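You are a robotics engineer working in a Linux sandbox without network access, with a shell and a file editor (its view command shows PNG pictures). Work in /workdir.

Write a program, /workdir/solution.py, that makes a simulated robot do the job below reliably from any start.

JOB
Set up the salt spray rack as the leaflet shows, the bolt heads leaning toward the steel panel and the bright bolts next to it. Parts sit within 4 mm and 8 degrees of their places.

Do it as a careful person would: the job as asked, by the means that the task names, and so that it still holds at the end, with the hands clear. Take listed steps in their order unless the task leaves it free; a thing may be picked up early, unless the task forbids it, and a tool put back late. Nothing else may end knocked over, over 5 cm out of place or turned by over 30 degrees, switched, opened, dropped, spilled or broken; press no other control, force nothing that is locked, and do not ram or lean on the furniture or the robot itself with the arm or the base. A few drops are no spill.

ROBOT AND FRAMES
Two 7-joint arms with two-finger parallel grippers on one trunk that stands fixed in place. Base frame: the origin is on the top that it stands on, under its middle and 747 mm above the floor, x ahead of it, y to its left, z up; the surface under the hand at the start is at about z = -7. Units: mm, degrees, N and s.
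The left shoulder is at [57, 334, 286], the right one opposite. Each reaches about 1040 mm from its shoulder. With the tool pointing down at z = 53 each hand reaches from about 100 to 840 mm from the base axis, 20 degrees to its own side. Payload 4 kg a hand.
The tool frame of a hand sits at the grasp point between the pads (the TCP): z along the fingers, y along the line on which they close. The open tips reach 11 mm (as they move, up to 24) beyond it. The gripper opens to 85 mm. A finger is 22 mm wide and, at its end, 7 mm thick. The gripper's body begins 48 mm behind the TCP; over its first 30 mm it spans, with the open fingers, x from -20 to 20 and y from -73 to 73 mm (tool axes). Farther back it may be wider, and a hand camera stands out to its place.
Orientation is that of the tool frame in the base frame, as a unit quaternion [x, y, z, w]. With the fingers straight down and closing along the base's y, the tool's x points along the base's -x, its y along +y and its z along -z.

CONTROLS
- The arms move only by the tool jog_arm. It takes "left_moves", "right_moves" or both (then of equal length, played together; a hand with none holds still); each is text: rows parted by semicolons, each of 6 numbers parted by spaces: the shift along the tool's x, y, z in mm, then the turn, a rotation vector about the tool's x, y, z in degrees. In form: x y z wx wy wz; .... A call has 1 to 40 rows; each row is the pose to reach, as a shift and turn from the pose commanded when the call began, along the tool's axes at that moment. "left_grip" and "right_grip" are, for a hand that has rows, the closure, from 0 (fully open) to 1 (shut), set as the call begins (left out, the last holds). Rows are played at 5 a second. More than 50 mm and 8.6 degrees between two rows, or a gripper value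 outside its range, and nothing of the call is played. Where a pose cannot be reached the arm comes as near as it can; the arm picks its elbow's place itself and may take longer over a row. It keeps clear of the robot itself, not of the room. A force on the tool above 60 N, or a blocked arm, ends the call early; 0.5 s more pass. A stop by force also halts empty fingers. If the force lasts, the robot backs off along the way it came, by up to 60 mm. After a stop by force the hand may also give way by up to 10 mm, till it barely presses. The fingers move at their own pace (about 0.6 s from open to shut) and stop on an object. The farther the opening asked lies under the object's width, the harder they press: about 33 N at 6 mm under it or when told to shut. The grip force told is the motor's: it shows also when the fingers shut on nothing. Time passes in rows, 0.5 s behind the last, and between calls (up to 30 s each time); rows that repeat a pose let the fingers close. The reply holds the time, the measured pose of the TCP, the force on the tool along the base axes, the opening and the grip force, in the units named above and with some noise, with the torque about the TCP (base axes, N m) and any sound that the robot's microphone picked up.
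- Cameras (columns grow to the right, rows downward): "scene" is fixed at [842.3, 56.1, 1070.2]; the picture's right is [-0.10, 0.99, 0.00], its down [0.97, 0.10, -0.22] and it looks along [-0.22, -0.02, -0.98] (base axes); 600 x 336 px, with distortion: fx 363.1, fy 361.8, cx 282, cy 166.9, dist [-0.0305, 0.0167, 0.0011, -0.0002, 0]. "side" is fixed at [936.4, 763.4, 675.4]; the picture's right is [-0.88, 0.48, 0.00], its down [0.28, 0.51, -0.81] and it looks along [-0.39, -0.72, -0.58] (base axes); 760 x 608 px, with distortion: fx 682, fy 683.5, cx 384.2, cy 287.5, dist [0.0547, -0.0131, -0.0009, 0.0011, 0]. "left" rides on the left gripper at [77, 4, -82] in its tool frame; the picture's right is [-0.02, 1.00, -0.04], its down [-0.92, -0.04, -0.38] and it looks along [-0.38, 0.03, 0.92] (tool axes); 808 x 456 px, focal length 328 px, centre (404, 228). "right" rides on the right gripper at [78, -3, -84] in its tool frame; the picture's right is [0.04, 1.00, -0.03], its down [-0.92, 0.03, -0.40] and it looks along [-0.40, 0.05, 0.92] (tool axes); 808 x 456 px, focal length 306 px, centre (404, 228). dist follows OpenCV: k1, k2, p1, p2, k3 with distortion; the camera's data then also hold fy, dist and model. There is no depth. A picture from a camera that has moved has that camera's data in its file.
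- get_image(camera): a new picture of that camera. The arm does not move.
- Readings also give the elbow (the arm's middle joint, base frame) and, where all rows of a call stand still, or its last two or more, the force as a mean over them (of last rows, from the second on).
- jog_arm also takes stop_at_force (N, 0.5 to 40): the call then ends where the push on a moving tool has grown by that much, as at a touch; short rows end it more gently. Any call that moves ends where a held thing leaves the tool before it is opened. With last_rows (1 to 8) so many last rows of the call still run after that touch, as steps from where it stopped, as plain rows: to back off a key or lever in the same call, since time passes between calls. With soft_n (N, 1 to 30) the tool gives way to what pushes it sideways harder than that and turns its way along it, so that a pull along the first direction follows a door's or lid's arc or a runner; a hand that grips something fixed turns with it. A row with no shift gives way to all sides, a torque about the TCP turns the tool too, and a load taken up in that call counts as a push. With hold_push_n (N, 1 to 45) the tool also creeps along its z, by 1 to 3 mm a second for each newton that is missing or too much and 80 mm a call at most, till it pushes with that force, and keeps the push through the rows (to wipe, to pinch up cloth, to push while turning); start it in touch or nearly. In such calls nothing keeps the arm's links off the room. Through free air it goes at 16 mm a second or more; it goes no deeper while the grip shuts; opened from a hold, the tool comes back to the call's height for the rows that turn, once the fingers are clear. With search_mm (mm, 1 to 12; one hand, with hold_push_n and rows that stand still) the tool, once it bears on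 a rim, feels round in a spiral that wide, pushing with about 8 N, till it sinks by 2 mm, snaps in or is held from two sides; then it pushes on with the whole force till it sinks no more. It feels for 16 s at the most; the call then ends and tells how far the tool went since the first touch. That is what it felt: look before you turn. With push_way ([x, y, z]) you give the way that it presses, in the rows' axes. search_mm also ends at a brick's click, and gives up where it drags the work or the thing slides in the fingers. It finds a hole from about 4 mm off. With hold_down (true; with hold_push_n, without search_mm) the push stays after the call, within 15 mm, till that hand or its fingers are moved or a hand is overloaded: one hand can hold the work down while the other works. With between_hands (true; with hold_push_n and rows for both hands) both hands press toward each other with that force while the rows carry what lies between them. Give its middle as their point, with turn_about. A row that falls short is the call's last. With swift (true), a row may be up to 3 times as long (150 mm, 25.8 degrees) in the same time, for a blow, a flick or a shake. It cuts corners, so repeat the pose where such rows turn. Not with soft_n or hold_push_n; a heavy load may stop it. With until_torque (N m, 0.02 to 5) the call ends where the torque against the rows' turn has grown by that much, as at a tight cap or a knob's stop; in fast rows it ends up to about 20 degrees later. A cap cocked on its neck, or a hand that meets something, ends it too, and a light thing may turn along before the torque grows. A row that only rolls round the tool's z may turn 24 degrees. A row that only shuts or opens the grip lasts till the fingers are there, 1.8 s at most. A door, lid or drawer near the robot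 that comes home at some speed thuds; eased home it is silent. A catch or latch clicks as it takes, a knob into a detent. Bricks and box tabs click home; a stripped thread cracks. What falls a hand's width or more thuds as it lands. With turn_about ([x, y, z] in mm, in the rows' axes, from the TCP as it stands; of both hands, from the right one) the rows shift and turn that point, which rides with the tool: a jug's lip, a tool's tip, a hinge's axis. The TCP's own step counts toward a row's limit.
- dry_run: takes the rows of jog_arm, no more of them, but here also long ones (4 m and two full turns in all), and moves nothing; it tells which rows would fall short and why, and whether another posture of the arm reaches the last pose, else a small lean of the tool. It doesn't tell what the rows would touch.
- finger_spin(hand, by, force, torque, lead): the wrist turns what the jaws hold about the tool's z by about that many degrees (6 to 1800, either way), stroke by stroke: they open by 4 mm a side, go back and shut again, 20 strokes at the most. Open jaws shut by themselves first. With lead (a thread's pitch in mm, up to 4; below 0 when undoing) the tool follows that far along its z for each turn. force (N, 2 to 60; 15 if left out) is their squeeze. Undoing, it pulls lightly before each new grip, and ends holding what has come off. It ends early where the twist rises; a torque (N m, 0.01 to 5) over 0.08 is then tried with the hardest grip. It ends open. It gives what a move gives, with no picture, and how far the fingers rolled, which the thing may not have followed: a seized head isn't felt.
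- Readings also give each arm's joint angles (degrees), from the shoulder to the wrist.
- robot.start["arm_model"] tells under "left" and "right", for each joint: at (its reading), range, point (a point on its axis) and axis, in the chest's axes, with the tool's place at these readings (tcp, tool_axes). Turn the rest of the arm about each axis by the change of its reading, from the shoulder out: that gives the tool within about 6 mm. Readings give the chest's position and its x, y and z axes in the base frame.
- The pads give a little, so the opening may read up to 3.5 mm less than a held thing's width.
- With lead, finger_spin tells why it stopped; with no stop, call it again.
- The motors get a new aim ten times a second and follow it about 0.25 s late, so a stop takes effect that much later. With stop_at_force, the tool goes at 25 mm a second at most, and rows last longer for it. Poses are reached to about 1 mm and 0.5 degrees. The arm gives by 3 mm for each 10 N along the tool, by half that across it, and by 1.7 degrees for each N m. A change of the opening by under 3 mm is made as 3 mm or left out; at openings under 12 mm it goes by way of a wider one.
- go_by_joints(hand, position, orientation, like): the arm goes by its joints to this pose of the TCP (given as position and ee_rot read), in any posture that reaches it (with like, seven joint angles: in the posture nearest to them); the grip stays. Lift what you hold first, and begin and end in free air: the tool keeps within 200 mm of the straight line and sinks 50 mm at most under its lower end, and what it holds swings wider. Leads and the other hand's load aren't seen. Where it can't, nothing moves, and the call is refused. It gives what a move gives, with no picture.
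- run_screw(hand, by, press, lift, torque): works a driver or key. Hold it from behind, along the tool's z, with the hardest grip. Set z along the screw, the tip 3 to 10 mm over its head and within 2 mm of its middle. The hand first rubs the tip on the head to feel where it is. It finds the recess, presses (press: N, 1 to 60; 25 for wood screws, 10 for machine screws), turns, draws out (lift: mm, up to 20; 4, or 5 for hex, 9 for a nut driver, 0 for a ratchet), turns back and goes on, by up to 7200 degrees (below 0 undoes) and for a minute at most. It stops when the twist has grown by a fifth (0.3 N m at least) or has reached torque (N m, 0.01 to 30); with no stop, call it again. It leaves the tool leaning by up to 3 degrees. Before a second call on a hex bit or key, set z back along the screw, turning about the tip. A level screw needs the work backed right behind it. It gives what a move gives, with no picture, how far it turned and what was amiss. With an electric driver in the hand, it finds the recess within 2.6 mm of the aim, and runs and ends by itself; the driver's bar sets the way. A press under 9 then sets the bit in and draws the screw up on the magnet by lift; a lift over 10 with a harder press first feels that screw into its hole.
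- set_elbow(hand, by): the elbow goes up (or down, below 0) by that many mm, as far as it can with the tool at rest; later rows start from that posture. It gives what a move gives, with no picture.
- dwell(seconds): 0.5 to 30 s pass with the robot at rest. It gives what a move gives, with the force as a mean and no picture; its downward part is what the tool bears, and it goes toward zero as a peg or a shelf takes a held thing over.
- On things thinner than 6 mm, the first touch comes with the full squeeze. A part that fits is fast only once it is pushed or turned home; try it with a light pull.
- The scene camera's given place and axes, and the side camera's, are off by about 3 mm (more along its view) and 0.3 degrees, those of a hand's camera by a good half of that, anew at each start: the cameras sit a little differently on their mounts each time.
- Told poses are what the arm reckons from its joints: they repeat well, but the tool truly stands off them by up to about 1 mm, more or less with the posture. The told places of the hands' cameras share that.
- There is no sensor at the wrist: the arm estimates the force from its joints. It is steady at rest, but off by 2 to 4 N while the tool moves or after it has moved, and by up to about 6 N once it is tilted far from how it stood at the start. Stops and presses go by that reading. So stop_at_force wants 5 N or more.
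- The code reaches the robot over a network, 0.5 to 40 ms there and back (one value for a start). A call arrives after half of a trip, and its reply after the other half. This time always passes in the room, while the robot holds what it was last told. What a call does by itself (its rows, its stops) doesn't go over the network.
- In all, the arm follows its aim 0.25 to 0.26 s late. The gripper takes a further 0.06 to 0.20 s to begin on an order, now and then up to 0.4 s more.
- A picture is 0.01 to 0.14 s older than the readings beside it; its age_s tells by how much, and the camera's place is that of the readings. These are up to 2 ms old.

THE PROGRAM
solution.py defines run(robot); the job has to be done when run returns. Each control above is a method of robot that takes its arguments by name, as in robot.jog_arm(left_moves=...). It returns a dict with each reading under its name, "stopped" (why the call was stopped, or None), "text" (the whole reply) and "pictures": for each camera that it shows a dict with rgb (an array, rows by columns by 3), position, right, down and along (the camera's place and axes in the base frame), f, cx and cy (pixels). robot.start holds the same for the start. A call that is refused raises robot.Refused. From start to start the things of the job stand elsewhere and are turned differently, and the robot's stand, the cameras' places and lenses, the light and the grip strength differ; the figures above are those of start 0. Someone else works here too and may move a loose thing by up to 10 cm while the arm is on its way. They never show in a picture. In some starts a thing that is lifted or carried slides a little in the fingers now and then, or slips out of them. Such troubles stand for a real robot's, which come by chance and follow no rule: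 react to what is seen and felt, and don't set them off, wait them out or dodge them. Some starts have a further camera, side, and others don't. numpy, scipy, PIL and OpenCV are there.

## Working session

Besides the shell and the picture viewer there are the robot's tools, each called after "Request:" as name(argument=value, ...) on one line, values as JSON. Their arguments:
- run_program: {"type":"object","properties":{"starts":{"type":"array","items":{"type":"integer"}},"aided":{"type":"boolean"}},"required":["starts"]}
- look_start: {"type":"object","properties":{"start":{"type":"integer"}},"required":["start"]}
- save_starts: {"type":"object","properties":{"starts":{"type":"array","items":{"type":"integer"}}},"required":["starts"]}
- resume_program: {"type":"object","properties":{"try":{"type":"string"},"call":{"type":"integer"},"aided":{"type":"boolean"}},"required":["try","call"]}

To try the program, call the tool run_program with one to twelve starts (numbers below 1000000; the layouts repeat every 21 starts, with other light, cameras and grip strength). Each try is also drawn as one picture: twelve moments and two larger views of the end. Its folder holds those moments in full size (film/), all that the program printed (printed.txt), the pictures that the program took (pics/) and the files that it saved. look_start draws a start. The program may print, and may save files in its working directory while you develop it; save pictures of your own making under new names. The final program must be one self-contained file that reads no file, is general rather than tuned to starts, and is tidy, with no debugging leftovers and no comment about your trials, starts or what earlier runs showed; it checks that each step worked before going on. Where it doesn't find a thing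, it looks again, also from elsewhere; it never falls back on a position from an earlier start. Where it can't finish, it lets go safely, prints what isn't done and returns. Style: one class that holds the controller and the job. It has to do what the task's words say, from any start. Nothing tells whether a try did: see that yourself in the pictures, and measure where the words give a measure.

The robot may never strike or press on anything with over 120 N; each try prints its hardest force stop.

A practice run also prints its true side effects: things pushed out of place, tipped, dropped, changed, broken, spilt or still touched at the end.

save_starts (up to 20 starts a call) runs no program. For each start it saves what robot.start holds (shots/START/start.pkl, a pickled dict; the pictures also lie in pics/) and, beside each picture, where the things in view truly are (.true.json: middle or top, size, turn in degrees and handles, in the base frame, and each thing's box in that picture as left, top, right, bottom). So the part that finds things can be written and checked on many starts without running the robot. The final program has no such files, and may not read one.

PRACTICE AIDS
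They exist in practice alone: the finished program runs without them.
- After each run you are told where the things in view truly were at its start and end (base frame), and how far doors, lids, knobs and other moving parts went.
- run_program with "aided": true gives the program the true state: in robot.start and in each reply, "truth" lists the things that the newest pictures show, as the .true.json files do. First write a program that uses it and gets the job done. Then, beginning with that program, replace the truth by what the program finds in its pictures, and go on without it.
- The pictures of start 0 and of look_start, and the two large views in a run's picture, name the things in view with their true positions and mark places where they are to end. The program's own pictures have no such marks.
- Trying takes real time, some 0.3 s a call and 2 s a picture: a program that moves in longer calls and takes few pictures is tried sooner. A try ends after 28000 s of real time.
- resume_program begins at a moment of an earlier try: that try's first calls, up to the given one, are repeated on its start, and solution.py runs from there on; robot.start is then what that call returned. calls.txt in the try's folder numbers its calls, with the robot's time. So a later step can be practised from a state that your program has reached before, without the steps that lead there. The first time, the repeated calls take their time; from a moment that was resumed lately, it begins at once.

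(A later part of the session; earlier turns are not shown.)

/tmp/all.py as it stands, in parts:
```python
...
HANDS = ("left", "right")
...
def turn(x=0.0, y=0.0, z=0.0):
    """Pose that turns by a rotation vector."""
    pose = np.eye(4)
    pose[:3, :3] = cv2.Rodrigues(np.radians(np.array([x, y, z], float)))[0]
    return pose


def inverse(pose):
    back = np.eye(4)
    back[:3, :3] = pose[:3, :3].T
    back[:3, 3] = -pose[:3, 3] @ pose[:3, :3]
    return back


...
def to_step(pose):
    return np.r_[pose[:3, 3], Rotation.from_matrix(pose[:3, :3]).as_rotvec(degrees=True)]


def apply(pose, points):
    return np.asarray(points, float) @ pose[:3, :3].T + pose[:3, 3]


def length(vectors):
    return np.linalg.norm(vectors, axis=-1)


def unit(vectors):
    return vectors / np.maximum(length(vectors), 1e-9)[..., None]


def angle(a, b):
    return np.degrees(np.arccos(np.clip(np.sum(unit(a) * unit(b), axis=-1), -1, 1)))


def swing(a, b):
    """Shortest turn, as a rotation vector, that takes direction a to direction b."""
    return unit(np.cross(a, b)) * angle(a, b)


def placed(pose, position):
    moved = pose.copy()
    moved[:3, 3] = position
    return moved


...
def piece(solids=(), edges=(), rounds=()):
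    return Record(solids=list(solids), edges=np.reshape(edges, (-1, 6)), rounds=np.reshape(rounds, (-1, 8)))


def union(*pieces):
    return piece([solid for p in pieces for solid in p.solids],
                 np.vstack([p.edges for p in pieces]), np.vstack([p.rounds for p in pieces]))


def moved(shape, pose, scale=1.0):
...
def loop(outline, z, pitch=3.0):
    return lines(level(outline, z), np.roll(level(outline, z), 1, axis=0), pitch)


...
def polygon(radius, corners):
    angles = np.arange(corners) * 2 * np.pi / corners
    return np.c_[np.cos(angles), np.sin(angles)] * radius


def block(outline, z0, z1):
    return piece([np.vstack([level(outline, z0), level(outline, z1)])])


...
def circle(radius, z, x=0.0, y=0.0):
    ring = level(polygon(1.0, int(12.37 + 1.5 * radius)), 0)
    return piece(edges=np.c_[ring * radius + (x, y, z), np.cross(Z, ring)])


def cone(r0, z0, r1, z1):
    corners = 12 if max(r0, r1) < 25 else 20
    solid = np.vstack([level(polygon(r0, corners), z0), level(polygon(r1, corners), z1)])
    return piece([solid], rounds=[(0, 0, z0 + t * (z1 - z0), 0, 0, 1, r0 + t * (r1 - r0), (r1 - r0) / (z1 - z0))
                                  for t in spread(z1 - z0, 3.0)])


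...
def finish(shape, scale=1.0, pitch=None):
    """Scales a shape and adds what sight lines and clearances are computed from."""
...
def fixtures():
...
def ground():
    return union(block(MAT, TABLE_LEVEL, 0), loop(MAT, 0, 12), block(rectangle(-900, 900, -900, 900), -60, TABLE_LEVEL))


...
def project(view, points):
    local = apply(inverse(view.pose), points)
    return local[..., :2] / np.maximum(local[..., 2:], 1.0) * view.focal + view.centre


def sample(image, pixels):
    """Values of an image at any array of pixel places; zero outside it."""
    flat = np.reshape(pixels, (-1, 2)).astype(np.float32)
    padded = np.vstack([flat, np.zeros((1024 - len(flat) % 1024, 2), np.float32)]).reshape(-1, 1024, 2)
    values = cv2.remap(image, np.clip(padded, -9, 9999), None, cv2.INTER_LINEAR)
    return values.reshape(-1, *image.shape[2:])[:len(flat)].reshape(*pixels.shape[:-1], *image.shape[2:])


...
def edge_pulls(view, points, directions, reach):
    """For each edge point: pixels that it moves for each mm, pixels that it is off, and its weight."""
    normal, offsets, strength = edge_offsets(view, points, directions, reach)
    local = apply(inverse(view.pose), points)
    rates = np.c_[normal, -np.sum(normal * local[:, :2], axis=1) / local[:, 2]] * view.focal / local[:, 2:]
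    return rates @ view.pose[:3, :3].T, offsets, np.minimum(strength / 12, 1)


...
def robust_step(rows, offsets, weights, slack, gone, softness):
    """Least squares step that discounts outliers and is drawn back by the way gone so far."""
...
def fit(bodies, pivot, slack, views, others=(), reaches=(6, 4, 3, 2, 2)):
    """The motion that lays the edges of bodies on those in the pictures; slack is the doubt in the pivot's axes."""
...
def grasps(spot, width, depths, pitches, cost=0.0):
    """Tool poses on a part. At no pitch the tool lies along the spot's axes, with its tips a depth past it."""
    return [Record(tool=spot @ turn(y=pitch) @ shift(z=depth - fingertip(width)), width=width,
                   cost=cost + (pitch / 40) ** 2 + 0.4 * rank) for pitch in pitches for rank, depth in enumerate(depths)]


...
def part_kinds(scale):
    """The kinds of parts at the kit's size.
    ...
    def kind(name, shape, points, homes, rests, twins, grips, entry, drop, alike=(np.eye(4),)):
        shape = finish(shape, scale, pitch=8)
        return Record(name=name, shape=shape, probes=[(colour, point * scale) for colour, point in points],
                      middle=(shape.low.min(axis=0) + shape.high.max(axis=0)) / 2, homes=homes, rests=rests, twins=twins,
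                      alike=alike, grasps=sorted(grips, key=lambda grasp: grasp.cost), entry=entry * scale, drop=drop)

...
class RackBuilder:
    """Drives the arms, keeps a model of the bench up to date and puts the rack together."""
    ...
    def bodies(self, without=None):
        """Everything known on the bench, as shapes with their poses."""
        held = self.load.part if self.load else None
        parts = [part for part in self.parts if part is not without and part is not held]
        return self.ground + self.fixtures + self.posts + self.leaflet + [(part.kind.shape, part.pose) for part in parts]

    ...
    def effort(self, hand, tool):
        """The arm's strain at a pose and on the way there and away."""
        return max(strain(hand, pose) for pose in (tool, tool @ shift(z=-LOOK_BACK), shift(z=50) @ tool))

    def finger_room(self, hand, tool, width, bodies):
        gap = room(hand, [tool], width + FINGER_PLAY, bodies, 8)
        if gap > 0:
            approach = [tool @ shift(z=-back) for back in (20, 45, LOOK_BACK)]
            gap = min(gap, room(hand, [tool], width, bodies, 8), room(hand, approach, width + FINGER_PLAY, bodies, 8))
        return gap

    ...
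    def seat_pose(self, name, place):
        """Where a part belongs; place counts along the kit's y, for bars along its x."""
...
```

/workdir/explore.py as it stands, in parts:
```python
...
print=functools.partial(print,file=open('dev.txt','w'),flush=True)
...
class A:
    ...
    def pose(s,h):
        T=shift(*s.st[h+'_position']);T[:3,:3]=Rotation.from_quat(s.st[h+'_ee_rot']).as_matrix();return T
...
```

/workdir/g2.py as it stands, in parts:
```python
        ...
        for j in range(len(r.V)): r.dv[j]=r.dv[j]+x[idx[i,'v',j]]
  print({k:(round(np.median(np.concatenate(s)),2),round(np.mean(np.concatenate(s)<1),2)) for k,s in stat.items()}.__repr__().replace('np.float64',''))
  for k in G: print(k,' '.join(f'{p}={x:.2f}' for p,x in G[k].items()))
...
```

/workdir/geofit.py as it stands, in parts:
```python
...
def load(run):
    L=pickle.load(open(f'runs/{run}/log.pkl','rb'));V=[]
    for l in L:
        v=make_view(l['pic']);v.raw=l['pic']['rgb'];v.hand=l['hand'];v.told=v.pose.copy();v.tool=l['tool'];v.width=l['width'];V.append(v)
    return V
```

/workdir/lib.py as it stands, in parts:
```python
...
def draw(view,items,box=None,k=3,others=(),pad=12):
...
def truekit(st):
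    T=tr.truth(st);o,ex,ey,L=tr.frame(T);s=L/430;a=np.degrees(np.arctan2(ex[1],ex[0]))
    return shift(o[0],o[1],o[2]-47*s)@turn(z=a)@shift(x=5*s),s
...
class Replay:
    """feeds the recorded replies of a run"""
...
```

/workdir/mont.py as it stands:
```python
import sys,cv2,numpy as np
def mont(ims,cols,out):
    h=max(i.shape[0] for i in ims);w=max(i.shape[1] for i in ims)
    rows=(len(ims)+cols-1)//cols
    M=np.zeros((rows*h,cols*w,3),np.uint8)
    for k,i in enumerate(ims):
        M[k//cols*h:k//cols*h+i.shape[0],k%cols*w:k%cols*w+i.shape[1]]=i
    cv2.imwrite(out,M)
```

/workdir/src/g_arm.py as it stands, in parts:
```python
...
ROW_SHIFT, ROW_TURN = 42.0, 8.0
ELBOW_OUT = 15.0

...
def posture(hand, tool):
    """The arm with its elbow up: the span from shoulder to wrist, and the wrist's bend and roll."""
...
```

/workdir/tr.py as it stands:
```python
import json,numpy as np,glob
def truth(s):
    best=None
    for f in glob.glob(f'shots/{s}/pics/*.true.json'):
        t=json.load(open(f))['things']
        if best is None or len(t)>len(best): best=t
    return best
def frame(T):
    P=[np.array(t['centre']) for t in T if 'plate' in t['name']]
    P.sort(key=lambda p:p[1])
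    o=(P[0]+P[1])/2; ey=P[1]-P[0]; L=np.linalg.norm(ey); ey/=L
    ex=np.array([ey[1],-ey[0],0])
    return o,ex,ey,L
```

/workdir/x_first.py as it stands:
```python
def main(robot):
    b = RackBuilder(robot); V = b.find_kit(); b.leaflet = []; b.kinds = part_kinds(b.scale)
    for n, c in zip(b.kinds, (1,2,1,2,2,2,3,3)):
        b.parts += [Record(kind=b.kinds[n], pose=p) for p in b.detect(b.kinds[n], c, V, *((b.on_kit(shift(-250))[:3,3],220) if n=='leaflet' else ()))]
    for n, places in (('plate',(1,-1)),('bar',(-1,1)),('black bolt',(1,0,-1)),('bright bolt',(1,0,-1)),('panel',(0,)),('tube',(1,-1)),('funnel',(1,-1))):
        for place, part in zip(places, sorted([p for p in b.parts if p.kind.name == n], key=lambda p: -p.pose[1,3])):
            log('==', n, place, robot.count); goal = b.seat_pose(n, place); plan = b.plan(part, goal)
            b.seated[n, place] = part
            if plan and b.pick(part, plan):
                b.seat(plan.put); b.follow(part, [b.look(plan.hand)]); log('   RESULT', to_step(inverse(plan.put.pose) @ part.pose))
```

View /workdir/v/a.png

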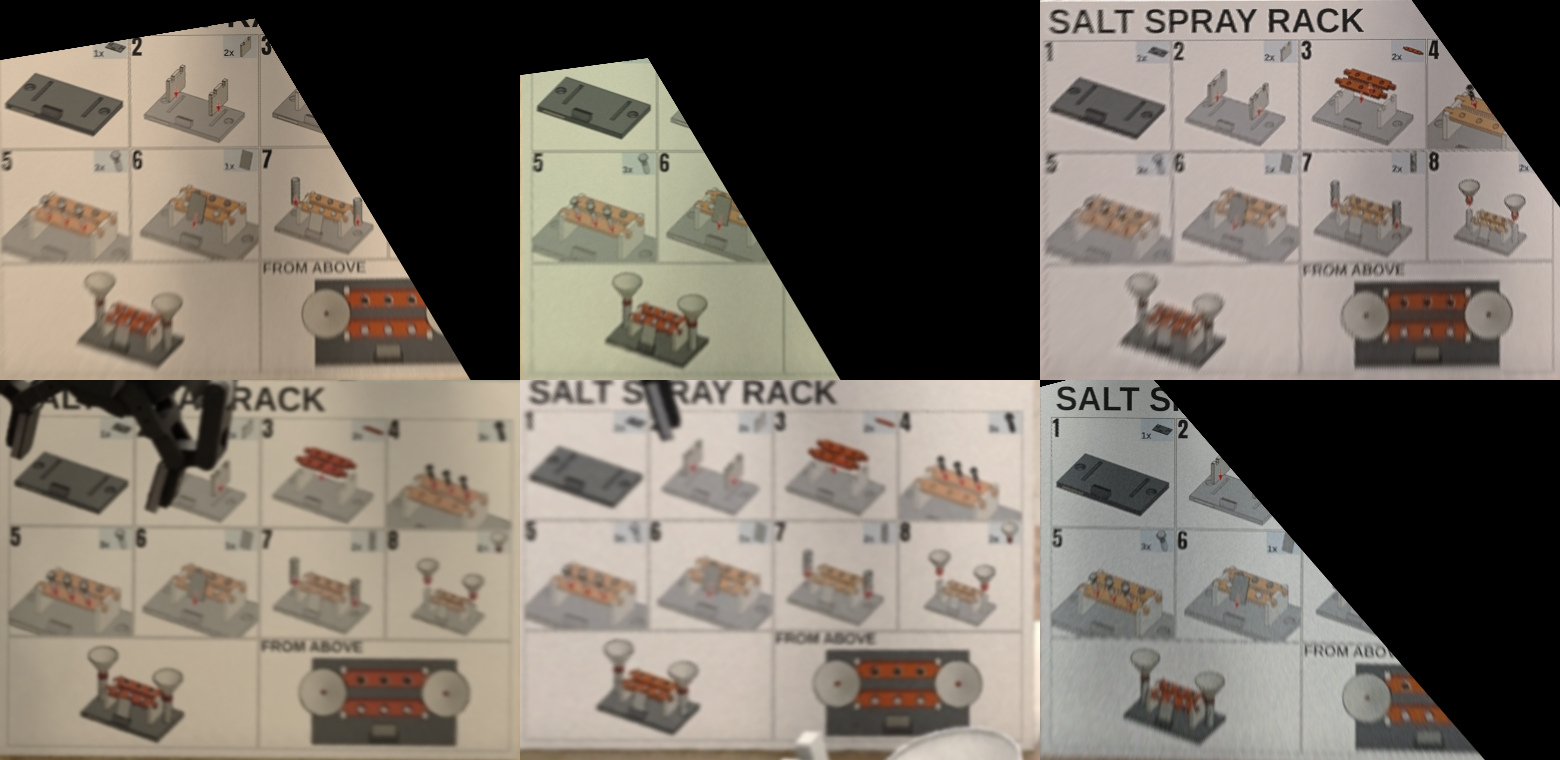

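```bash
cd /workdir && grep -l -i "dry" runs/*/printed.txt runs/*/calls.txt runs/*/solution.py; grep -o "#[0-9]* [lr] n[0-9]*\|j6.*sp [0-9]*" runs/008_start8/dev.txt | paste - - | awk '{split($3,a,"n"); if (a[2]>7) print}' | awk '{printf "%s%s %s %s %s %s | ", $1,$2,$5,$7,$9,$11} NR%6==0{print ""}'; python3 - <<'E'
import pickle
S=pickle.load(open('shots/0/start.pkl','rb'))
print({k:v for k,v in S.items() if k not in('pictures','text','arm_model')})
print(S['arm_model']['left'])
E
```

```text
runs/003_start1/calls.txt
runs/003_start1/solution.py
#1l 61/62 99/96 13 540 | #3l 69/70 93/88 9 610 | #5l 83/82 90/90 16 645 | #9l 59/66 31/17 1 433 | #11r 82/83 121/112 1 639 | #13r 87/87 121/109 -3 656 | 
#15r 82/73 107/94 -5 580 | #19r 61/70 22/4 -3 407 | #21l 56/58 -3/-21 0 481 | #34l 45/47 -19/-38 0 484 | #38r 54/55 -17/-44 -8 458 | #46l 78/79 111/97 0 514 | 
#52r 50/50 -26/-57 -11 506 | #56l 102/102 87/85 11 723 | #64r 78/79 115/97 -4 512 | #65l 64/61 88/82 8 524 | #70l 59/57 91/85 9 518 | #74r 93/91 77/68 -8 697 | 
#82l 78/79 111/97 0 513 | #83r 76/71 68/54 -6 616 | #88r 74/69 69/54 -5 613 | #93l 73/75 71/61 -1 651 | #101r 80/81 112/94 -5 525 | #103l 90/88 -38/-58 -14 618 | 
#108l 80/77 -37/-59 -14 582 | #113l 79/80 50/40 -5 679 | #121l 92/90 -44/-61 -13 635 | #126l 83/80 -42/-62 -13 605 | #131r 81/81 23/-2 -22 605 | #139l 78/79 113/97 -2 511 | 
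#140r 81/83 96/86 1 612 | #146r 70/71 103/94 3 579 | #151l 73/74 80/68 -4 648 | #159r 78/79 114/97 -4 513 | #160l 101/99 -37/-55 -20 674 | #166l 89/86 -35/-56 -21 638 | 
#171l 117/118 -54/-56 12 711 | #172r 63/68 -55/-90 -30 586 | #178l 117/118 -54/-56 12 712 | #187l 117/118 -54/-56 12 711 | #188r 95/94 1/-10 -8 672 | #193r 81/77 9/-12 -18 623 | 
#199r 78/79 115/97 -5 511 | #200l 48/50 24/22 13 458 | #209l 60/60 14/16 17 534 | #214l 58/58 12/13 17 536 | #219l 77/74 96/103 29 638 | #227l 55/53 50/57 23 486 | 
#232l 50/48 48/56 23 475 | #236r 66/63 -59/-95 -25 533 | #240l 59/59 92/92 15 439 | #249r 58/58 -63/-98 -15 420 | #257r 71/70 -62/-94 -21 520 | #262r 60/68 -76/-115 -26 496 | 
{'stopped': None, 't': 0.0, 'left_position': [404.2, 219.4, 318.3], 'left_ee_rot': [-0.001, 1.0, 0.0, 0.0], 'left_ft_force': [0.0, 0.0, 0.0], 'left_torque': [0.0, 0.0, 0.0], 'left_grip_width': 85.3, 'left_grip_force': 0.2, 'left_joint angles': [-38.1, 25.2, -80.7, 94.5, 25.1, 82.0, 134.6], 'left_elbow': [188.9, 445.1, 669.0], 'right_position': [417.0, -194.5, 325.4], 'right_ee_rot': [0.001, 1.0, 0.001, 0.0], 'right_ft_force': [0.0, 0.0, 0.0], 'right_torque': [0.0, 0.0, 0.0], 'right_grip_width': 85.3, 'right_grip_force': 0.0, 'right_joint angles': [-21.9, 17.7, -56.7, 90.5, 14.9, 79.9, 143.7], 'right_elbow': [171.0, -382.9, 688.0], 'chest position': [-0.2, -0.2, 285.6], 'chest axes': [[1.0, 0.0003, 0.0], [-0.0003, 1.0, 0.0], [0.0, 0.0, 1.0]]}
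{'at': [-38.15, 25.16, -80.73, 94.52, 25.09, 81.97, 134.57], 'range': [[-175.0, 175.0], [-126.0, 126.0], [-175.0, 175.0], [2.0, 145.0], [-175.0, 175.0], [-117.0, 117.0], [-175.0, 175.0]], 'point': [[60.0, 330.0, -128.3], [56.7, 334.2, 0.0], [123.1, 394.5, 190.4], [189.6, 445.4, 383.5], [330.8, 294.2, 357.1], [404.3, 219.5, 342.3], [404.2, 219.4, 174.8]], 'axis': [[0.0, 0.0, -1.0], [-0.6177, 0.7864, 0.0], [0.3344, 0.2627, 0.9051], [0.603, 0.6785, -0.4197], [0.6957, -0.7046, -0.1397], [0.7116, 0.7025, 0.0002], [0.0002, 0.0001, -1.0]], 'slides': [False, False, False, False, False, False, False], 'tcp': [404.2, 219.4, 32.8], 'tool_axes': [[-1.0, -0.001, -0.0002], [-0.001, 1.0, 0.0001], [0.0002, 0.0001, -1.0]]}
```

```bash
cd /workdir && ls /tmp/sv*.pkl; grep -i -A3 "dry" runs/003_start1/calls.txt | head; grep -i -B1 -A3 "short\|reach" runs/003_start1/printed.txt | head -20 | cut -c1-600; sed -i 's/^ELBOW_OUT = 15.0/ELBOW_OUT = 0.0/' src/g_arm.py; cat > t10.py <<'E'
from lib import *
import lib
for st in map(int,sys.argv[2:]):
    b=RackBuilder(Replay(f'007_start{st}'));b.kit,b.scale,V,P=pickle.load(open(f'/tmp/sv{st}.pkl','rb'));b.kinds=part_kinds(b.scale);lib.log=lambda*a:0
    b.parts=[Record(kind=b.kinds[p.kind.name],pose=p.pose) for p in P];b.ground=[(finish(ground(),b.scale),b.kit)];b.fixtures=[(finish(fixtures(),b.scale),b.kit)];o=[];t=time.time()
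    for part in b.parts:
        if sys.argv[1] in part.kind.name:
            k=part.kind;print(st,k.name,to_step(inverse(b.kit)@part.pose)[:3],'up',(inverse(b.kit)@part.pose@turn(y=20))[:3,2])
            for g in k.grasps[:6]:
                for tw in k.twins[:2]:
                  T=part.pose@tw@g.tool
                  if T[2,2]<0: print('  ',round(g.cost,1),[(h[0],round(b.effort(h,T),1),round(posture(h,T).roll),round(posture(h,T).span),round(b.finger_room(h,T,g.width,b.bodies(part)),1),[round(b.effort(h,b.seat_pose('bar',p)@g.tool),1) for p in(-1,1)]) for h in HANDS])
E
python3 t10.py bar 0 10 15 | sed 's/np.float64//g; s/[()]//g'
```

```text
/tmp/sv0.pkl
/tmp/sv10.pkl
/tmp/sv13.pkl
/tmp/sv15.pkl
/tmp/sv18.pkl
/tmp/sv2.pkl
/tmp/sv20.pkl
51 41.6 s dry_run
pic real 0.47 None None [535.3, 406.8, 177.8]
{'stopped': None, 'text': 'left hand would fall short: row 1, 2 (row 1: joint 6, 7 at its end (1 is at the shoulder); short by 1.0 mm and 142.0 degrees; another posture of the arm reaches the last pose)', 'left hand would fall short': 'row 1, 2 (row 1: joint 6, 7 at its end (1 is at the shoulder); short by 1.0 mm and 142.0 degrees; another posture of the arm reaches the last pose)', 'truth': [{'name': 'notched side plate', 'centre': [405.0, -150.0, 46.0], 'size': [11.0, 104.0, 83.0], 'yaw': 92.0, 'tilt': 0, 'foot_top_z': [5.0, 88.0]}, {'name': 'sloping specimen bar', 'centre': [562.0, -51.0, 1
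0 bar [153.85 107.16  15.69] up [0.32 0.   0.95]
   0.0 ['l', inf, 79, 698, 3.0, [0.0, 0.0], 'r', inf, -130, 849, 3.0, [0.5, inf]]
   0.0 ['l', inf, -101, 698, 3.0, [0.0, 0.0], 'r', inf, 50, 849, 3.0, [0.2, inf]]
   0.1 ['l', inf, 74, 716, 0.5, [0.0, 1.1], 'r', inf, -128, 796, 0.5, [0.1, 0.1]]
   0.1 ['l', 0.7, 87, 683, 0.4, [0.0, 0.0], 'r', inf, -131, 902, 0.4, [inf, inf]]
   0.1 ['l', 0.7, -93, 683, 0.4, [0.0, 0.0], 'r', inf, 49, 902, 0.4, [inf, inf]]
   0.1 ['l', inf, -106, 716, 0.5, [0.1, 1.1], 'r', inf, 52, 796, 0.5, [0.0, 0.0]]
0 bar [ 141.95 -113.3    15.61] up [-0.34 -0.02  0.94]
   0.0 ['l', 0.9, -149, 585, 2.0, [0.0, 0.0], 'r', 0.4, 39, 530, 2.0, [0.5, inf]]
   0.0 ['l', 0.0, 31, 585, -11.8, [0.0, 0.0], 'r', 1.0, -141, 530, -11.8, [0.2, inf]]
   0.1 ['l', inf, -118, 534, -0.1, [0.0, 1.1], 'r', 0.0, 26, 581, -0.1, [0.1, 0.1]]
   0.1 ['l', inf, -155, 647, -12.0, [0.0, 0.0], 'r', inf, 97, 494, -12.0, [inf, inf]]
   0.1 ['l', 0.0, 25, 647, -16.0, [0.0, 0.0], 'r', inf, -83, 494, -16.0, [inf, inf]]
   0.1 ['l', inf, 62, 534, -0.1, [0.1, 1.1], 'r', inf, -154, 581, -0.1, [0.0, 0.0]]
10 bar [222.1  -90.63   3.29] up [ 0.28 -0.    0.96]
   0.0 ['l', inf, 60, 769, -0.6, [0.0, 0.0], 'r', inf, -114, 766, -0.6, [0.2, 0.9]]
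   0.0 ['l', inf, -120, 769, -0.6, [0.1, 0.1], 'r', inf, 66, 766, -0.6, [0.0, 0.7]]
   0.1 ['l', inf, 59, 811, -3.3, [0.0, 0.2], 'r', inf, -110, 733, -3.3, [0.0, 0.0]]
   0.1 ['l', inf, 66, 729, -3.2, [0.0, 0.0], 'r', inf, -115, 799, -3.2, [inf, inf]]
   0.1 ['l', inf, -114, 729, -3.2, [0.0, 0.0], 'r', inf, 65, 799, -3.2, [inf, inf]]
   0.1 ['l', inf, -121, 811, -3.3, [0.2, 0.3], 'r', inf, 70, 733, -3.3, [0.0, 0.0]]
10 bar [157.11 109.46  16.19] up [ 0.32 -0.    0.95]
   0.0 ['l', 0.1, 76, 647, 3.5, [0.0, 0.0], 'r', inf, -129, 823, 3.5, [0.2, 0.9]]
   0.0 ['l', 0.1, -104, 647, 3.5, [0.1, 0.1], 'r', inf, 51, 823, 3.5, [0.0, 0.7]]
   0.1 ['l', 0.9, 68, 670, 0.9, [0.0, 0.2], 'r', inf, -127, 771, 0.9, [0.0, 0.0]]
   0.1 ['l', 0.0, 88, 625, 0.9, [0.0, 0.0], 'r', inf, -130, 873, 0.9, [inf, inf]]
   0.1 ['l', 0.0, -92, 625, 0.9, [0.0, 0.0], 'r', inf, 50, 873, 0.9, [inf, inf]]
   0.1 ['l', 0.9, -112, 670, 0.9, [0.2, 0.3], 'r', inf, 53, 771, 0.9, [0.0, 0.0]]
15 bar [ 209.81 -165.99    4.91] up [0.33 0.   0.95]
   0.0 ['l', inf, 77, 764, -0.6, [0.0, 0.0], 'r', 0.2, -122, 427, -0.6, [inf, 1.0]]
   0.0 ['l', inf, -103, 764, -0.6, [0.0, 0.0], 'r', 0.0, 58, 427, -0.6, [0.0, 0.0]]
   0.1 ['l', inf, 76, 782, -2.8, [0.0, 0.0], 'r', 0.1, -90, 365, -2.8, [0.6, 0.4]]
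   0.1 ['l', inf, 79, 746, -3.2, [0.0, 0.0], 'r', 0.5, -138, 491, -3.2, [inf, inf]]
   0.1 ['l', inf, -101, 746, -3.2, [0.0, 0.0], 'r', 0.0, 42, 491, -3.2, [0.0, 0.0]]
   0.1 ['l', inf, -104, 782, -2.8, [0.0, 0.0], 'r', 0.1, 90, 365, -2.8, [0.2, 0.1]]
15 bar [153.71 107.09  15.54] up [-0.34 -0.    0.94]
   0.0 ['l', inf, -71, 467, 2.3, [0.0, 0.0], 'r', 0.0, -15, 577, 2.3, [inf, 1.0]]
   0.0 ['l', inf, 109, 467, 2.3, [0.0, 0.0], 'r', inf, 165, 577, 2.3, [0.0, 0.0]]
   0.1 ['l', 0.2, -29, 489, -1.7, [0.0, 0.0], 'r', 0.2, -7, 662, -1.7, [0.6, 0.4]]
   0.1 ['l', 1.4, -142, 465, -0.2, [0.0, 0.0], 'r', 0.4, -34, 492, -0.2, [inf, inf]]
   0.1 ['l', 0.8, 38, 465, -0.2, [0.0, 0.0], 'r', inf, 146, 492, -0.2, [0.0, 0.0]]
   0.1 ['l', 1.2, 151, 489, -3.0, [0.0, 0.0], 'r', inf, 173, 662, -3.0, [0.2, 0.1]]
```

```bash
cd /workdir && cat t8.py; grep -n "==\|follow\|gripped" runs/008_start8/dev.txt | tail -22 | cut -c1-150; python3 - <<'E'
import tr,collections
c=collections.Counter()
for s in range(40):
    for t in tr.truth(s):
        c[t['name'][-12:],round(t['tilt']/10)*10]+=1
print(sorted(c.items()))
E
```

```text
from lib import *
import lib
exec(open('x_first.py').read());lib.log=log=lambda*a:0;lib.logmove=lambda*a:0
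old=RackBuilder.check_grip;S=[]
def cg(s):
    L=s.look;box=[]
    s.look=lambda h:(box.append(L(h)),box[-1])[1]
    g=s.load.grip;old(s);del s.look
    S.append((s.load.part.kind,g,box[0],s.bodies(),s.load.width))
RackBuilder.check_grip=cg
r=Replay('008_start8')
try: main(r)
except End as e: print(e)
pickle.dump(S,open('/tmp/grips.pkl','wb'))
ims=[]
k,g,v,O,w=S[-2];pads=v.carrier@shift(z=fingertip(w)-3)
F=[fit([(k.shape,pads@turn(z=a)@inverse(pads)@v.carrier@g)],pads,(4,3,3,8,8,10),[v],O,(14,10,7,5,3,2,2)) for a in(-15,0,15)]
for f in F: print(f.match,f.step,(inverse(v.carrier)@f.pose)[:3,2:].T.ravel(),g[:3,3])
ims.append(draw(v,[(k.shape,max(F,key=lambda f:f.match).pose)],None,400,O))
for i in (0,4,8,14,18,20):
    k,g,v,O,w=S[i];v.raw=cv2.imread(r.file[v.number])[...,::-1];ims.append(draw(v,[(k.shape,v.carrier@g)],None,400,O,25))
mont(ims,4,'v/a.png')
334:   follow bright bolt [ 0.86 -0.66 -0.32  0.43 -0.33  0.95] 0.52 [26] [45] 1.0
336:== panel 0 198
343:   follow panel [-1.15  0.13 -0.05  0.14  1.63  0.65] 0.814 [35] [38] 0.986
346:   follow panel [ 0.22  1.49 -0.01 -0.31  0.07  0.01] 0.889 [35 37] [38 38] 0.964
349:   gripped 1.0 1.6 [-0.5  -0.74  0.17 -0.06  0.07 -0.27]
365:   follow panel [ 1.9   1.01  0.17 -0.63 -2.44  0.4 ] 0.591 [26] [39] 0.835
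367:== tube 1 218
372:   follow tube [-0.25  0.29 -0.07 -0.12  0.18  0.01] 0.831 [128] [149] 0.499
375:   follow tube [-0.05 -0.07 -0.13 -0.09 -0.08 -0.  ] 0.894 [129 142] [149 149] 0.644
378:   gripped 29.883 29.6 [-0.17 -0.23 -0.24  0.12  0.21  0.22]
392:   follow tube [-0.27  1.34  0.23  0.81 -0.12 -0.02] 0.736 [95] [124] 1.0
394:== tube -1 235
400:   follow tube [ 0.2  -0.24 -0.4   0.15  0.22 -0.02] 0.813 [126] [150] 0.294
401:== funnel 1 239
406:   follow funnel [-0.13  0.47  0.18  0.4  -0.18 -0.03] 0.808 [101] [120] 0.876
409:   follow funnel [-0.23  0.08 -0.24 -0.02  0.43  0.09] 0.841 [104  87] [120 102] 0.907
412:   gripped 1.5 7.2 [-0.06  0.53  0.19 -0.22 -0.09 -0.1 ]
415:== funnel -1 248
420:   follow funnel [ 0.29 -0.08 -0.17  0.47  0.2  -0.02] 0.811 [103] [122] 0.916
423:   follow funnel [ 0.01  0.04 -0.04  0.04  0.1   0.01] 0.84 [103  91] [122 104] 0.93
426:   gripped 1.5 4.8 [-0.61 -0.3  -0.16 -0.24 -0.39 -0.18]
440:   follow funnel [-0.87 -1.61  0.01  0.59 -0.29 -0.02] 0.108 [10] [88] 0.248Traceback (most recent call last):
  File "<stdin>", line 5, in <module>
KeyError: 'tilt'
```

```bash
cd /workdir && python3 - <<'E'
import tr,collections
c=collections.Counter()
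for s in range(40):
    for t in tr.truth(s):
        c[t['name'][-12:],round(t.get('tilt',-10)/10)*10]+=1
print(sorted(c.items()))
E
sed -i 's/^ELBOW_OUT = 0.0/ELBOW_OUT = 15.0/' src/g_arm.py
cat > t11.py <<'E'
from lib import *
import lib
exec(open('x_first.py').read());lib.log=log=lambda*a:0;lib.logmove=lambda*a:0
old=RackBuilder.follow;S=[]
def f(s,part,views):
    p=part.pose;o=old(s,part,views);S.append((part.kind.name,p,part.pose,list(views),s.bodies(part),s.scale));return o
RackBuilder.follow=f
r=Replay('008_start8')
try: main(r)
except End as e: print(e)
for x in S:
    for v in x[3]: v.raw=cv2.imread(r.file[v.number])[...,::-1]
pickle.dump(S,open('/tmp/follows.pkl','wb'))
ims=[]
for n,p0,p,V,O,s in S:
    if n=='funnel' and len(V)==2:
        sh=finish(union(cone(1,0,1,1),circle(50.2,105.8),circle(48.7,105.8),circle(48.7,100),circle(4,28)),s)
        for v in V: ims.append(draw(v,[(sh,p)],None,600))
mont(ims,2,'v/a.png')
E
python3 t11.py; sed -i 's/^ELBOW_OUT = 15.0/ELBOW_OUT = 0.0/' src/g_arm.py
```

```text
[(('asuring tube', 0), 76), (('asuring tube', 90), 4), (('ay kit board', 0), 1), (('ay rack base', 0), 15), (('d side plate', 0), 80), (('erence panel', 20), 40), (('fog funnel', 0), 73), (('fog funnel', 70), 6), (('fog funnel', 80), 1), (('orange cloth', -10), 1), (('pecimen bolt', 0), 238), (('pecimen bolt', 90), 2), (('rack leaflet', 0), 23), (('specimen bar', 0), 66), (('specimen bar', 10), 4), (('specimen bar', 20), 5), (('specimen bar', 30), 3), (('specimen bar', 40), 2)]
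```

View /workdir/v/a.png

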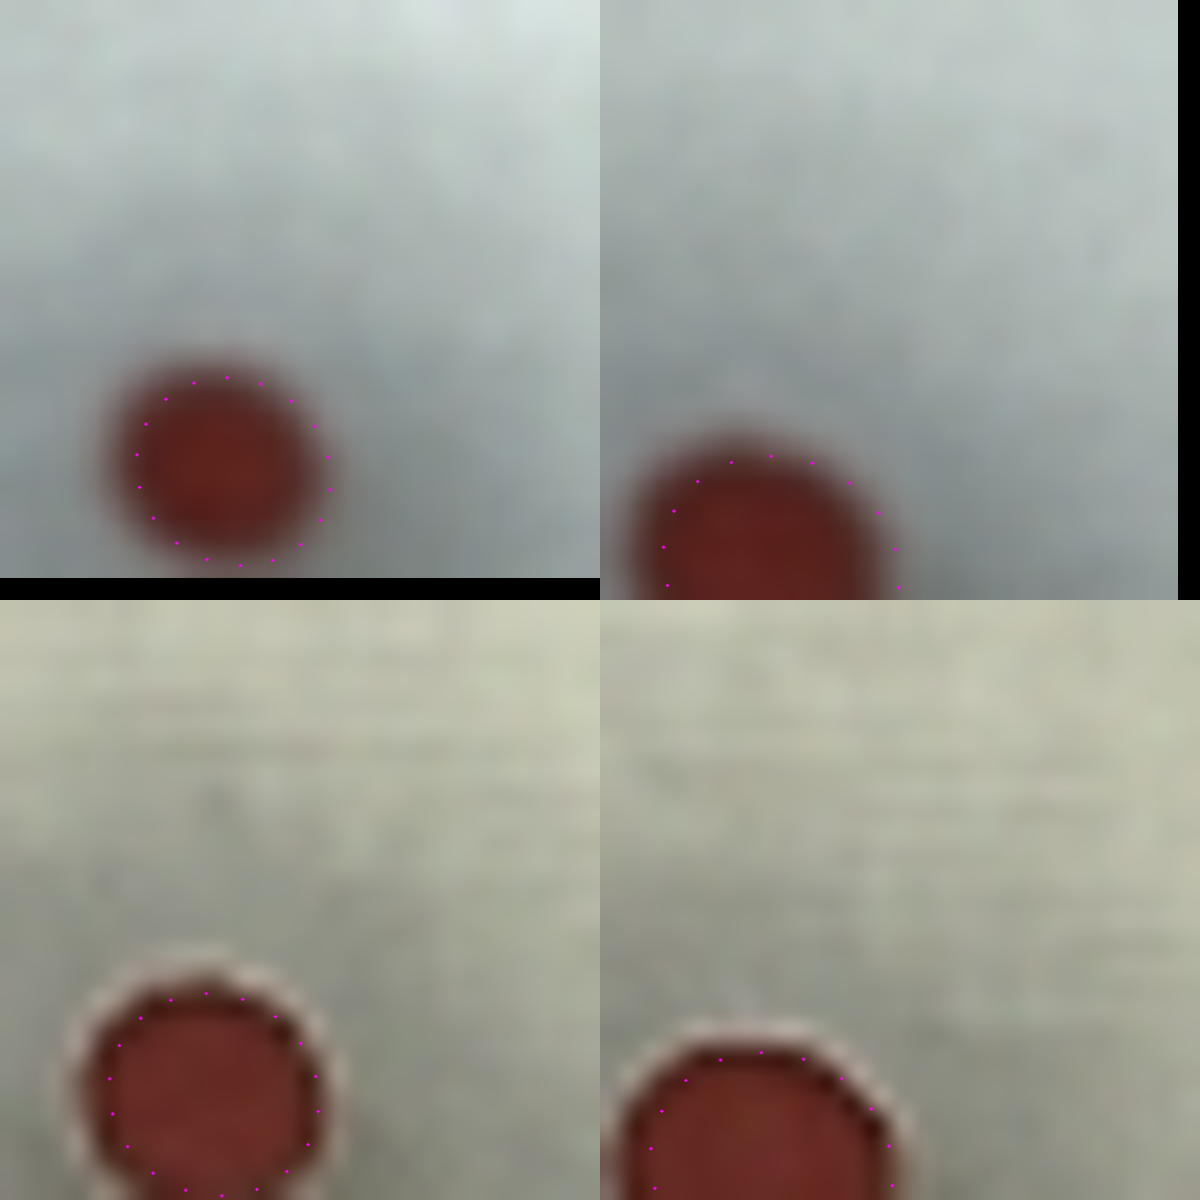

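```bash
cd /workdir && cat > t12.py <<'E'
from lib import *
S=pickle.load(open('/tmp/follows.pkl','rb'))
D=[(p,V,s) for n,p0,p,V,O,s in S if n=='funnel' and len(V)==2]
for st in (0,2,10,13,15,18,20):
    kit,s,V,P=pickle.load(open(f'/tmp/sv{st}.pkl','rb'))
    for p in P:
        if p.kind.name=='funnel': D.append((p.pose,[v for v in V if v.camera in HANDS and angle(apply(inverse(p.pose),v.pose[:3,3])-28*Z,Z)<27],s))
def ringfit(D,r,z,test=lambda pts,v,p:True):
  for it in range(4):
    A=[];b=[];W=[]
    for p,V,s in D:
        c=circle(r,z).edges;pts=apply(p,c[:,:3]*s);d=c[:,3:]@p[:3,:3].T;out=unit(c[:,:3]*(1,1,0))@p[:3,:3].T
        for v in V:
            ra,o,w=edge_pulls(v,pts,d,2);w=w*(sample(v.clear,project(v,pts))>0)*test(pts,v,p);A.append(np.c_[(ra*out).sum(1),ra@p[:3,2]]);b.append(o);W.append(w)
    st=robust_step(np.vstack(A),np.concatenate(b),np.concatenate(W),[3,3],np.zeros(2),1);r+=st[0];z+=st[1]
  return np.round([r,z,np.mean(np.concatenate(W)>0)],2)
for r,z in ((4.3,29),(48.5,100),(48.3,105.8),(50.2,105.8)): print(r,z,ringfit(D,r,z),ringfit(D[:2],r,z))
# bolts: head top, head underside, tip
G=pickle.load(open('/tmp/grips.pkl','rb'))
ims=[]
for n,p0,p,V,O,s in S:
    if 'bolt' in n and len(V)==2: ims.append(draw(V[1],[(part_kinds(s)[n].shape,p)],None,330,O))
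mont(ims,6,'v/a.png')
E
python3 t12.py; grep "grip \[" runs/008_start8/dev.txt | cut -c1-150
```

```text
4.3 29 [ 4.42 29.85  0.87] [ 4.48 29.1   1.  ]
48.5 100 [48.92 99.3   0.82] [49.24 99.1   0.86]
48.3 105.8 [ 48.42 105.37   0.77] [ 48.39 105.52   0.72]
50.2 105.8 [ 50.18 105.76   0.83] [ 50.28 105.65   0.84]
   grip [ 0.58 -0.03  0.16  0.35  0.09 -0.24] 0.768 [163] | slid [ 0.63 -0.03  0.13  0.37  0.11 -0.25] 0.772
   grip [ 0.01  0.01  0.    0.01 -0.04  0.03] 0.827 [163] | slid [ 0.01  0.01  0.01  0.01 -0.04  0.03] 0.826
   grip [ 0.83  0.79  0.14  0.58 -0.08  0.13] 0.705 [117] | slid [1.21 0.76 0.02 0.86 0.59 0.07] 0.762
   grip [ 0.29  0.02 -0.03  0.05  0.59 -0.03] 0.793 [116] | slid [ 0.39  0.01 -0.17  0.14  0.68 -0.05] 0.82
   grip [ 0.58  0.2  -0.02  0.11 -0.21 -0.16] 0.69 [153] | slid [ 0.5   0.23  1.52  0.    0.02 -0.23] 0.781
   grip [ 0.05 -0.03 -0.07 -0.02 -0.05  0.01] 0.769 [155] | slid [ 0.07 -0.03 -0.11 -0.06 -0.08 -0.01] 0.769
   grip [ 0.26  0.76  0.31 -0.08  0.18  0.08] 0.829 [141] | slid [ 0.2   0.8   0.54 -0.29  0.32  0.  ] 0.87
   grip [-0.01  0.04  0.1  -0.02  0.08 -0.03] 0.849 [141] | slid [-0.11  0.05  0.23 -0.08  0.25 -0.05] 0.863
   grip [ 0.39 -0.17  0.34  0.29  0.06 -0.01] 0.508 [54] | slid [-0.    0.11  2.14  0.63 -0.61 -0.06] 0.667
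   grip [ 0.11  0.09  0.02  0.03 -0.01 -0.01] 0.695 [54] | slid [ 0.69  0.11 -0.65  0.1  -0.33 -0.03] 0.702
   grip [ 0.33 -0.01  0.32  0.08  0.01 -0.  ] 0.534 [53] | slid [-0.89  0.22  2.68  0.27  0.14 -0.12] 0.678
   grip [-0.01  0.03  0.   -0.02  0.15 -0.03] 0.667 [55] | slid [-0.38  0.05  0.38 -0.01  0.39 -0.14] 0.633
   grip [ 0.35  0.39  0.22 -0.14  0.24  0.02] 0.758 [57] | slid [ 1.06  0.55 -0.47  0.07 -0.35  0.03] 0.806
   grip [ 0.07  0.17  0.03  0.18 -0.47 -0.04] 0.758 [57] | slid [ 0.52  0.4  -0.48  0.53 -0.85 -0.04] 0.746
   grip [ 0.74  0.35  0.41 -0.56  1.23 -0.01] 0.5 [55] | slid [ 2.32  0.21 -1.36 -1.    0.58 -0.14] 0.644
   grip [-0.   -0.06 -0.06  0.07 -0.17  0.  ] 0.712 [54] | slid [ 0.43 -0.11 -0.68  0.05 -0.35  0.  ] 0.746
   grip [ 0.59 -0.19  0.38  0.47 -0.11 -0.02] 0.322 [54] | slid [ 1.53  0.38  0.41  1.32 -5.29  0.09] 0.684
   grip [ 0.06  0.17 -0.01  0.25  0.06  0.05] 0.695 [54] | slid [ 0.58  0.43 -0.68  0.64 -0.14  0.23] 0.712
   grip [ 0.09  0.57 -0.03  0.03  0.06  0.46] 0.724 [24] | slid [  3.62   0.15   0.04   1.06 -14.72   0.03] 0.424
   grip [ 0.01  0.06 -0.   -0.04  0.03  0.06] 0.724 [24] | slid [  1.57  -0.11   0.7    1.1  -18.61  -0.44] 0.5
   grip [ 0.06  0.19 -0.2   0.28  0.36 -0.  ] 0.738 [98] | slid [ 0.89  0.23  0.45  0.36 -0.41 -0.  ] 0.885
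   grip [-0.02  0.01 -0.03  0.04 -0.19  0.  ] 0.853 [90] | slid [-0.02  0.02 -0.05  0.05 -0.22  0.  ] 0.833
   grip [-0.18 -0.25 -0.03 -0.02 -0.16 -0.15] 0.186 [92] | slid [  6.32   1.71  -5.65   1.2  -15.92   0.28] 0.329
   grip [-0.07  0.29  0.02  0.15 -0.04  0.02] 0.412 [75] | slid [ 0.11  0.67 -1.59  0.77 -1.34  0.4 ] 0.538
```

View /workdir/v/a.png

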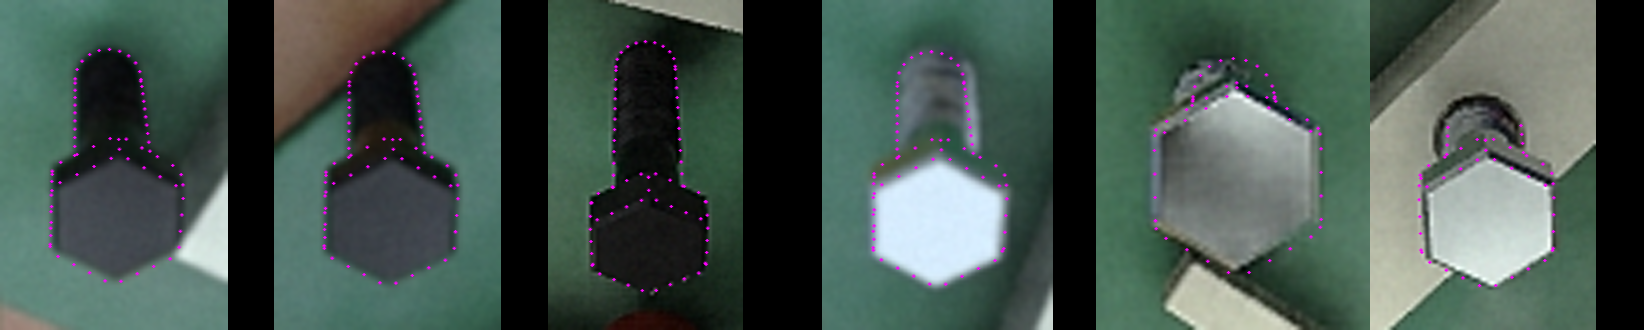

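```bash
cd /workdir && cat > t12.py <<'E'
from lib import *
import collections
c=collections.Counter()
for st in range(40):
    K,s=truekit(st)
    for t in tr.truth(st):
        if t.get('tilt',99)<5 and any(w in t['name'] for w in('bolt','tube','funnel')):
            p=apply(inverse(K),t['centre'])/s;c[t['name'][-6:],round((t['foot_top_z'][0]-K[2,3])/s),round(min(length(np.abs(p[:2])-q) for q in((75,275),(0,350)))<4)]+=1
        if 'bar' in t['name'] and t['tilt']>4 and st<21 or 'funnel' in t['name'] and t['tilt']>4: print(st,t['name'][-6:],t['tilt'],(apply(inverse(K),t['centre'])/s).round(),end=' | ')
print();print(sorted(c.items()))
R=[]
for st in (0,2,10,13,15,18,20):
    kit,s,V,P=pickle.load(open(f'/tmp/sv{st}.pkl','rb'));V=[v for v in V if v.camera in HANDS]
    for p in P:
        l=inverse(kit)@p.pose
        if 'bolt' in p.kind.name and l[2,2]>.9 and abs(l[2,3])<3.2 and abs(l[0,3]/s-145)>8:
            O=[(q.kind.shape,q.pose) for q in P if q is not p]+[(finish(fixtures(),s),kit)]
            m=apply(l,30*Z);q=turn(*swing(l[:3,2],Z))@l;q=kit@placed(q,m*(1,1,0))
            top=finish(moved(union(block(polygon(10.3,6),45,52),loop(polygon(10.3,6),52,1)),turn(z=30)),s);bot=finish(moved(union(block(polygon(10.3,6),45,52),loop(polygon(10.3,6),45,1)),turn(z=30)),s);foot=finish(union(circle(5.75,0),piece(cone(5.75,0,5.75,45).solids)),s)
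            R.append([l[2,3]]+[fit([(sh,q)],q,(.5,.5,3,.01,.01,2),V,O,(3,2,2)).step[2] for sh in(top,bot,foot)])
print(np.median(R,0),np.std(R,0),len(R))
E
python3 t12.py
```

```text
Traceback (most recent call last):
  File "/workdir/t12.py", line 8, in <module>
    p=apply(inverse(K),t['centre'])/s;c[t['name'][-6:],round((t['foot_top_z'][0]-K[2,3])/s),round(min(length(np.abs(p[:2])-q) for q in((75,275),(0,350)))<4)]+=1
                                                                                            ~~~~~^^^^^^^^^^^^^^^^^^^^^^^^^^^^^^^^^^^^^^^^^^^^^^^^^^^^^^^^^^^
TypeError: type numpy.bool doesn't define __round__ method
```

```bash
cd /workdir && sed -i 's/,round(min(length/,int(min(length/' t12.py && python3 t12.py
```

```text
0 funnel 70 [-129.  336.   21.] | 2 funnel 70 [-149. -385.   21.] | 3 en bar 7 [154. 122.  16.] | 4 en bar 36 [ 236. -191.    3.] | 11 en bar 21 [211. -95.   8.] | 12 en bar 15 [246. -96.   0.] | 13 en bar 12 [ 182. -102.   13.] | 13 funnel 70 [-130.  363.   22.] | 18 en bar 29 [ 230. -114.    6.] | 19 en bar 15 [ 240. -194.    0.] | 20 en bar 26 [233. -94.   5.] | 20 funnel 75 [-68. 419.  26.] | 21 funnel 70 [-129.  336.   21.] | 23 funnel 70 [-149. -385.   21.] | 34 funnel 70 [-130.  363.   22.] | 
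[(('funnel', -8, 0), 8), (('funnel', -7, 0), 2), (('funnel', -1, 0), 4), (('funnel', 0, 0), 38), (('funnel', 1, 0), 16), (('funnel', 4, 1), 5), (('g tube', -8, 0), 12), (('g tube', -7, 0), 2), (('g tube', -1, 0), 2), (('g tube', 0, 0), 36), (('g tube', 0, 1), 6), (('g tube', 1, 0), 14), (('g tube', 1, 1), 4), (('n bolt', -8, 0), 17), (('n bolt', -7, 0), 2), (('n bolt', -1, 0), 8), (('n bolt', 0, 0), 95), (('n bolt', 1, 0), 38), (('n bolt', 3, 0), 64), (('n bolt', 4, 0), 14)]
[ 0.76 -0.32  1.48  2.53] [0.25 0.22 1.64 0.51] 25
```

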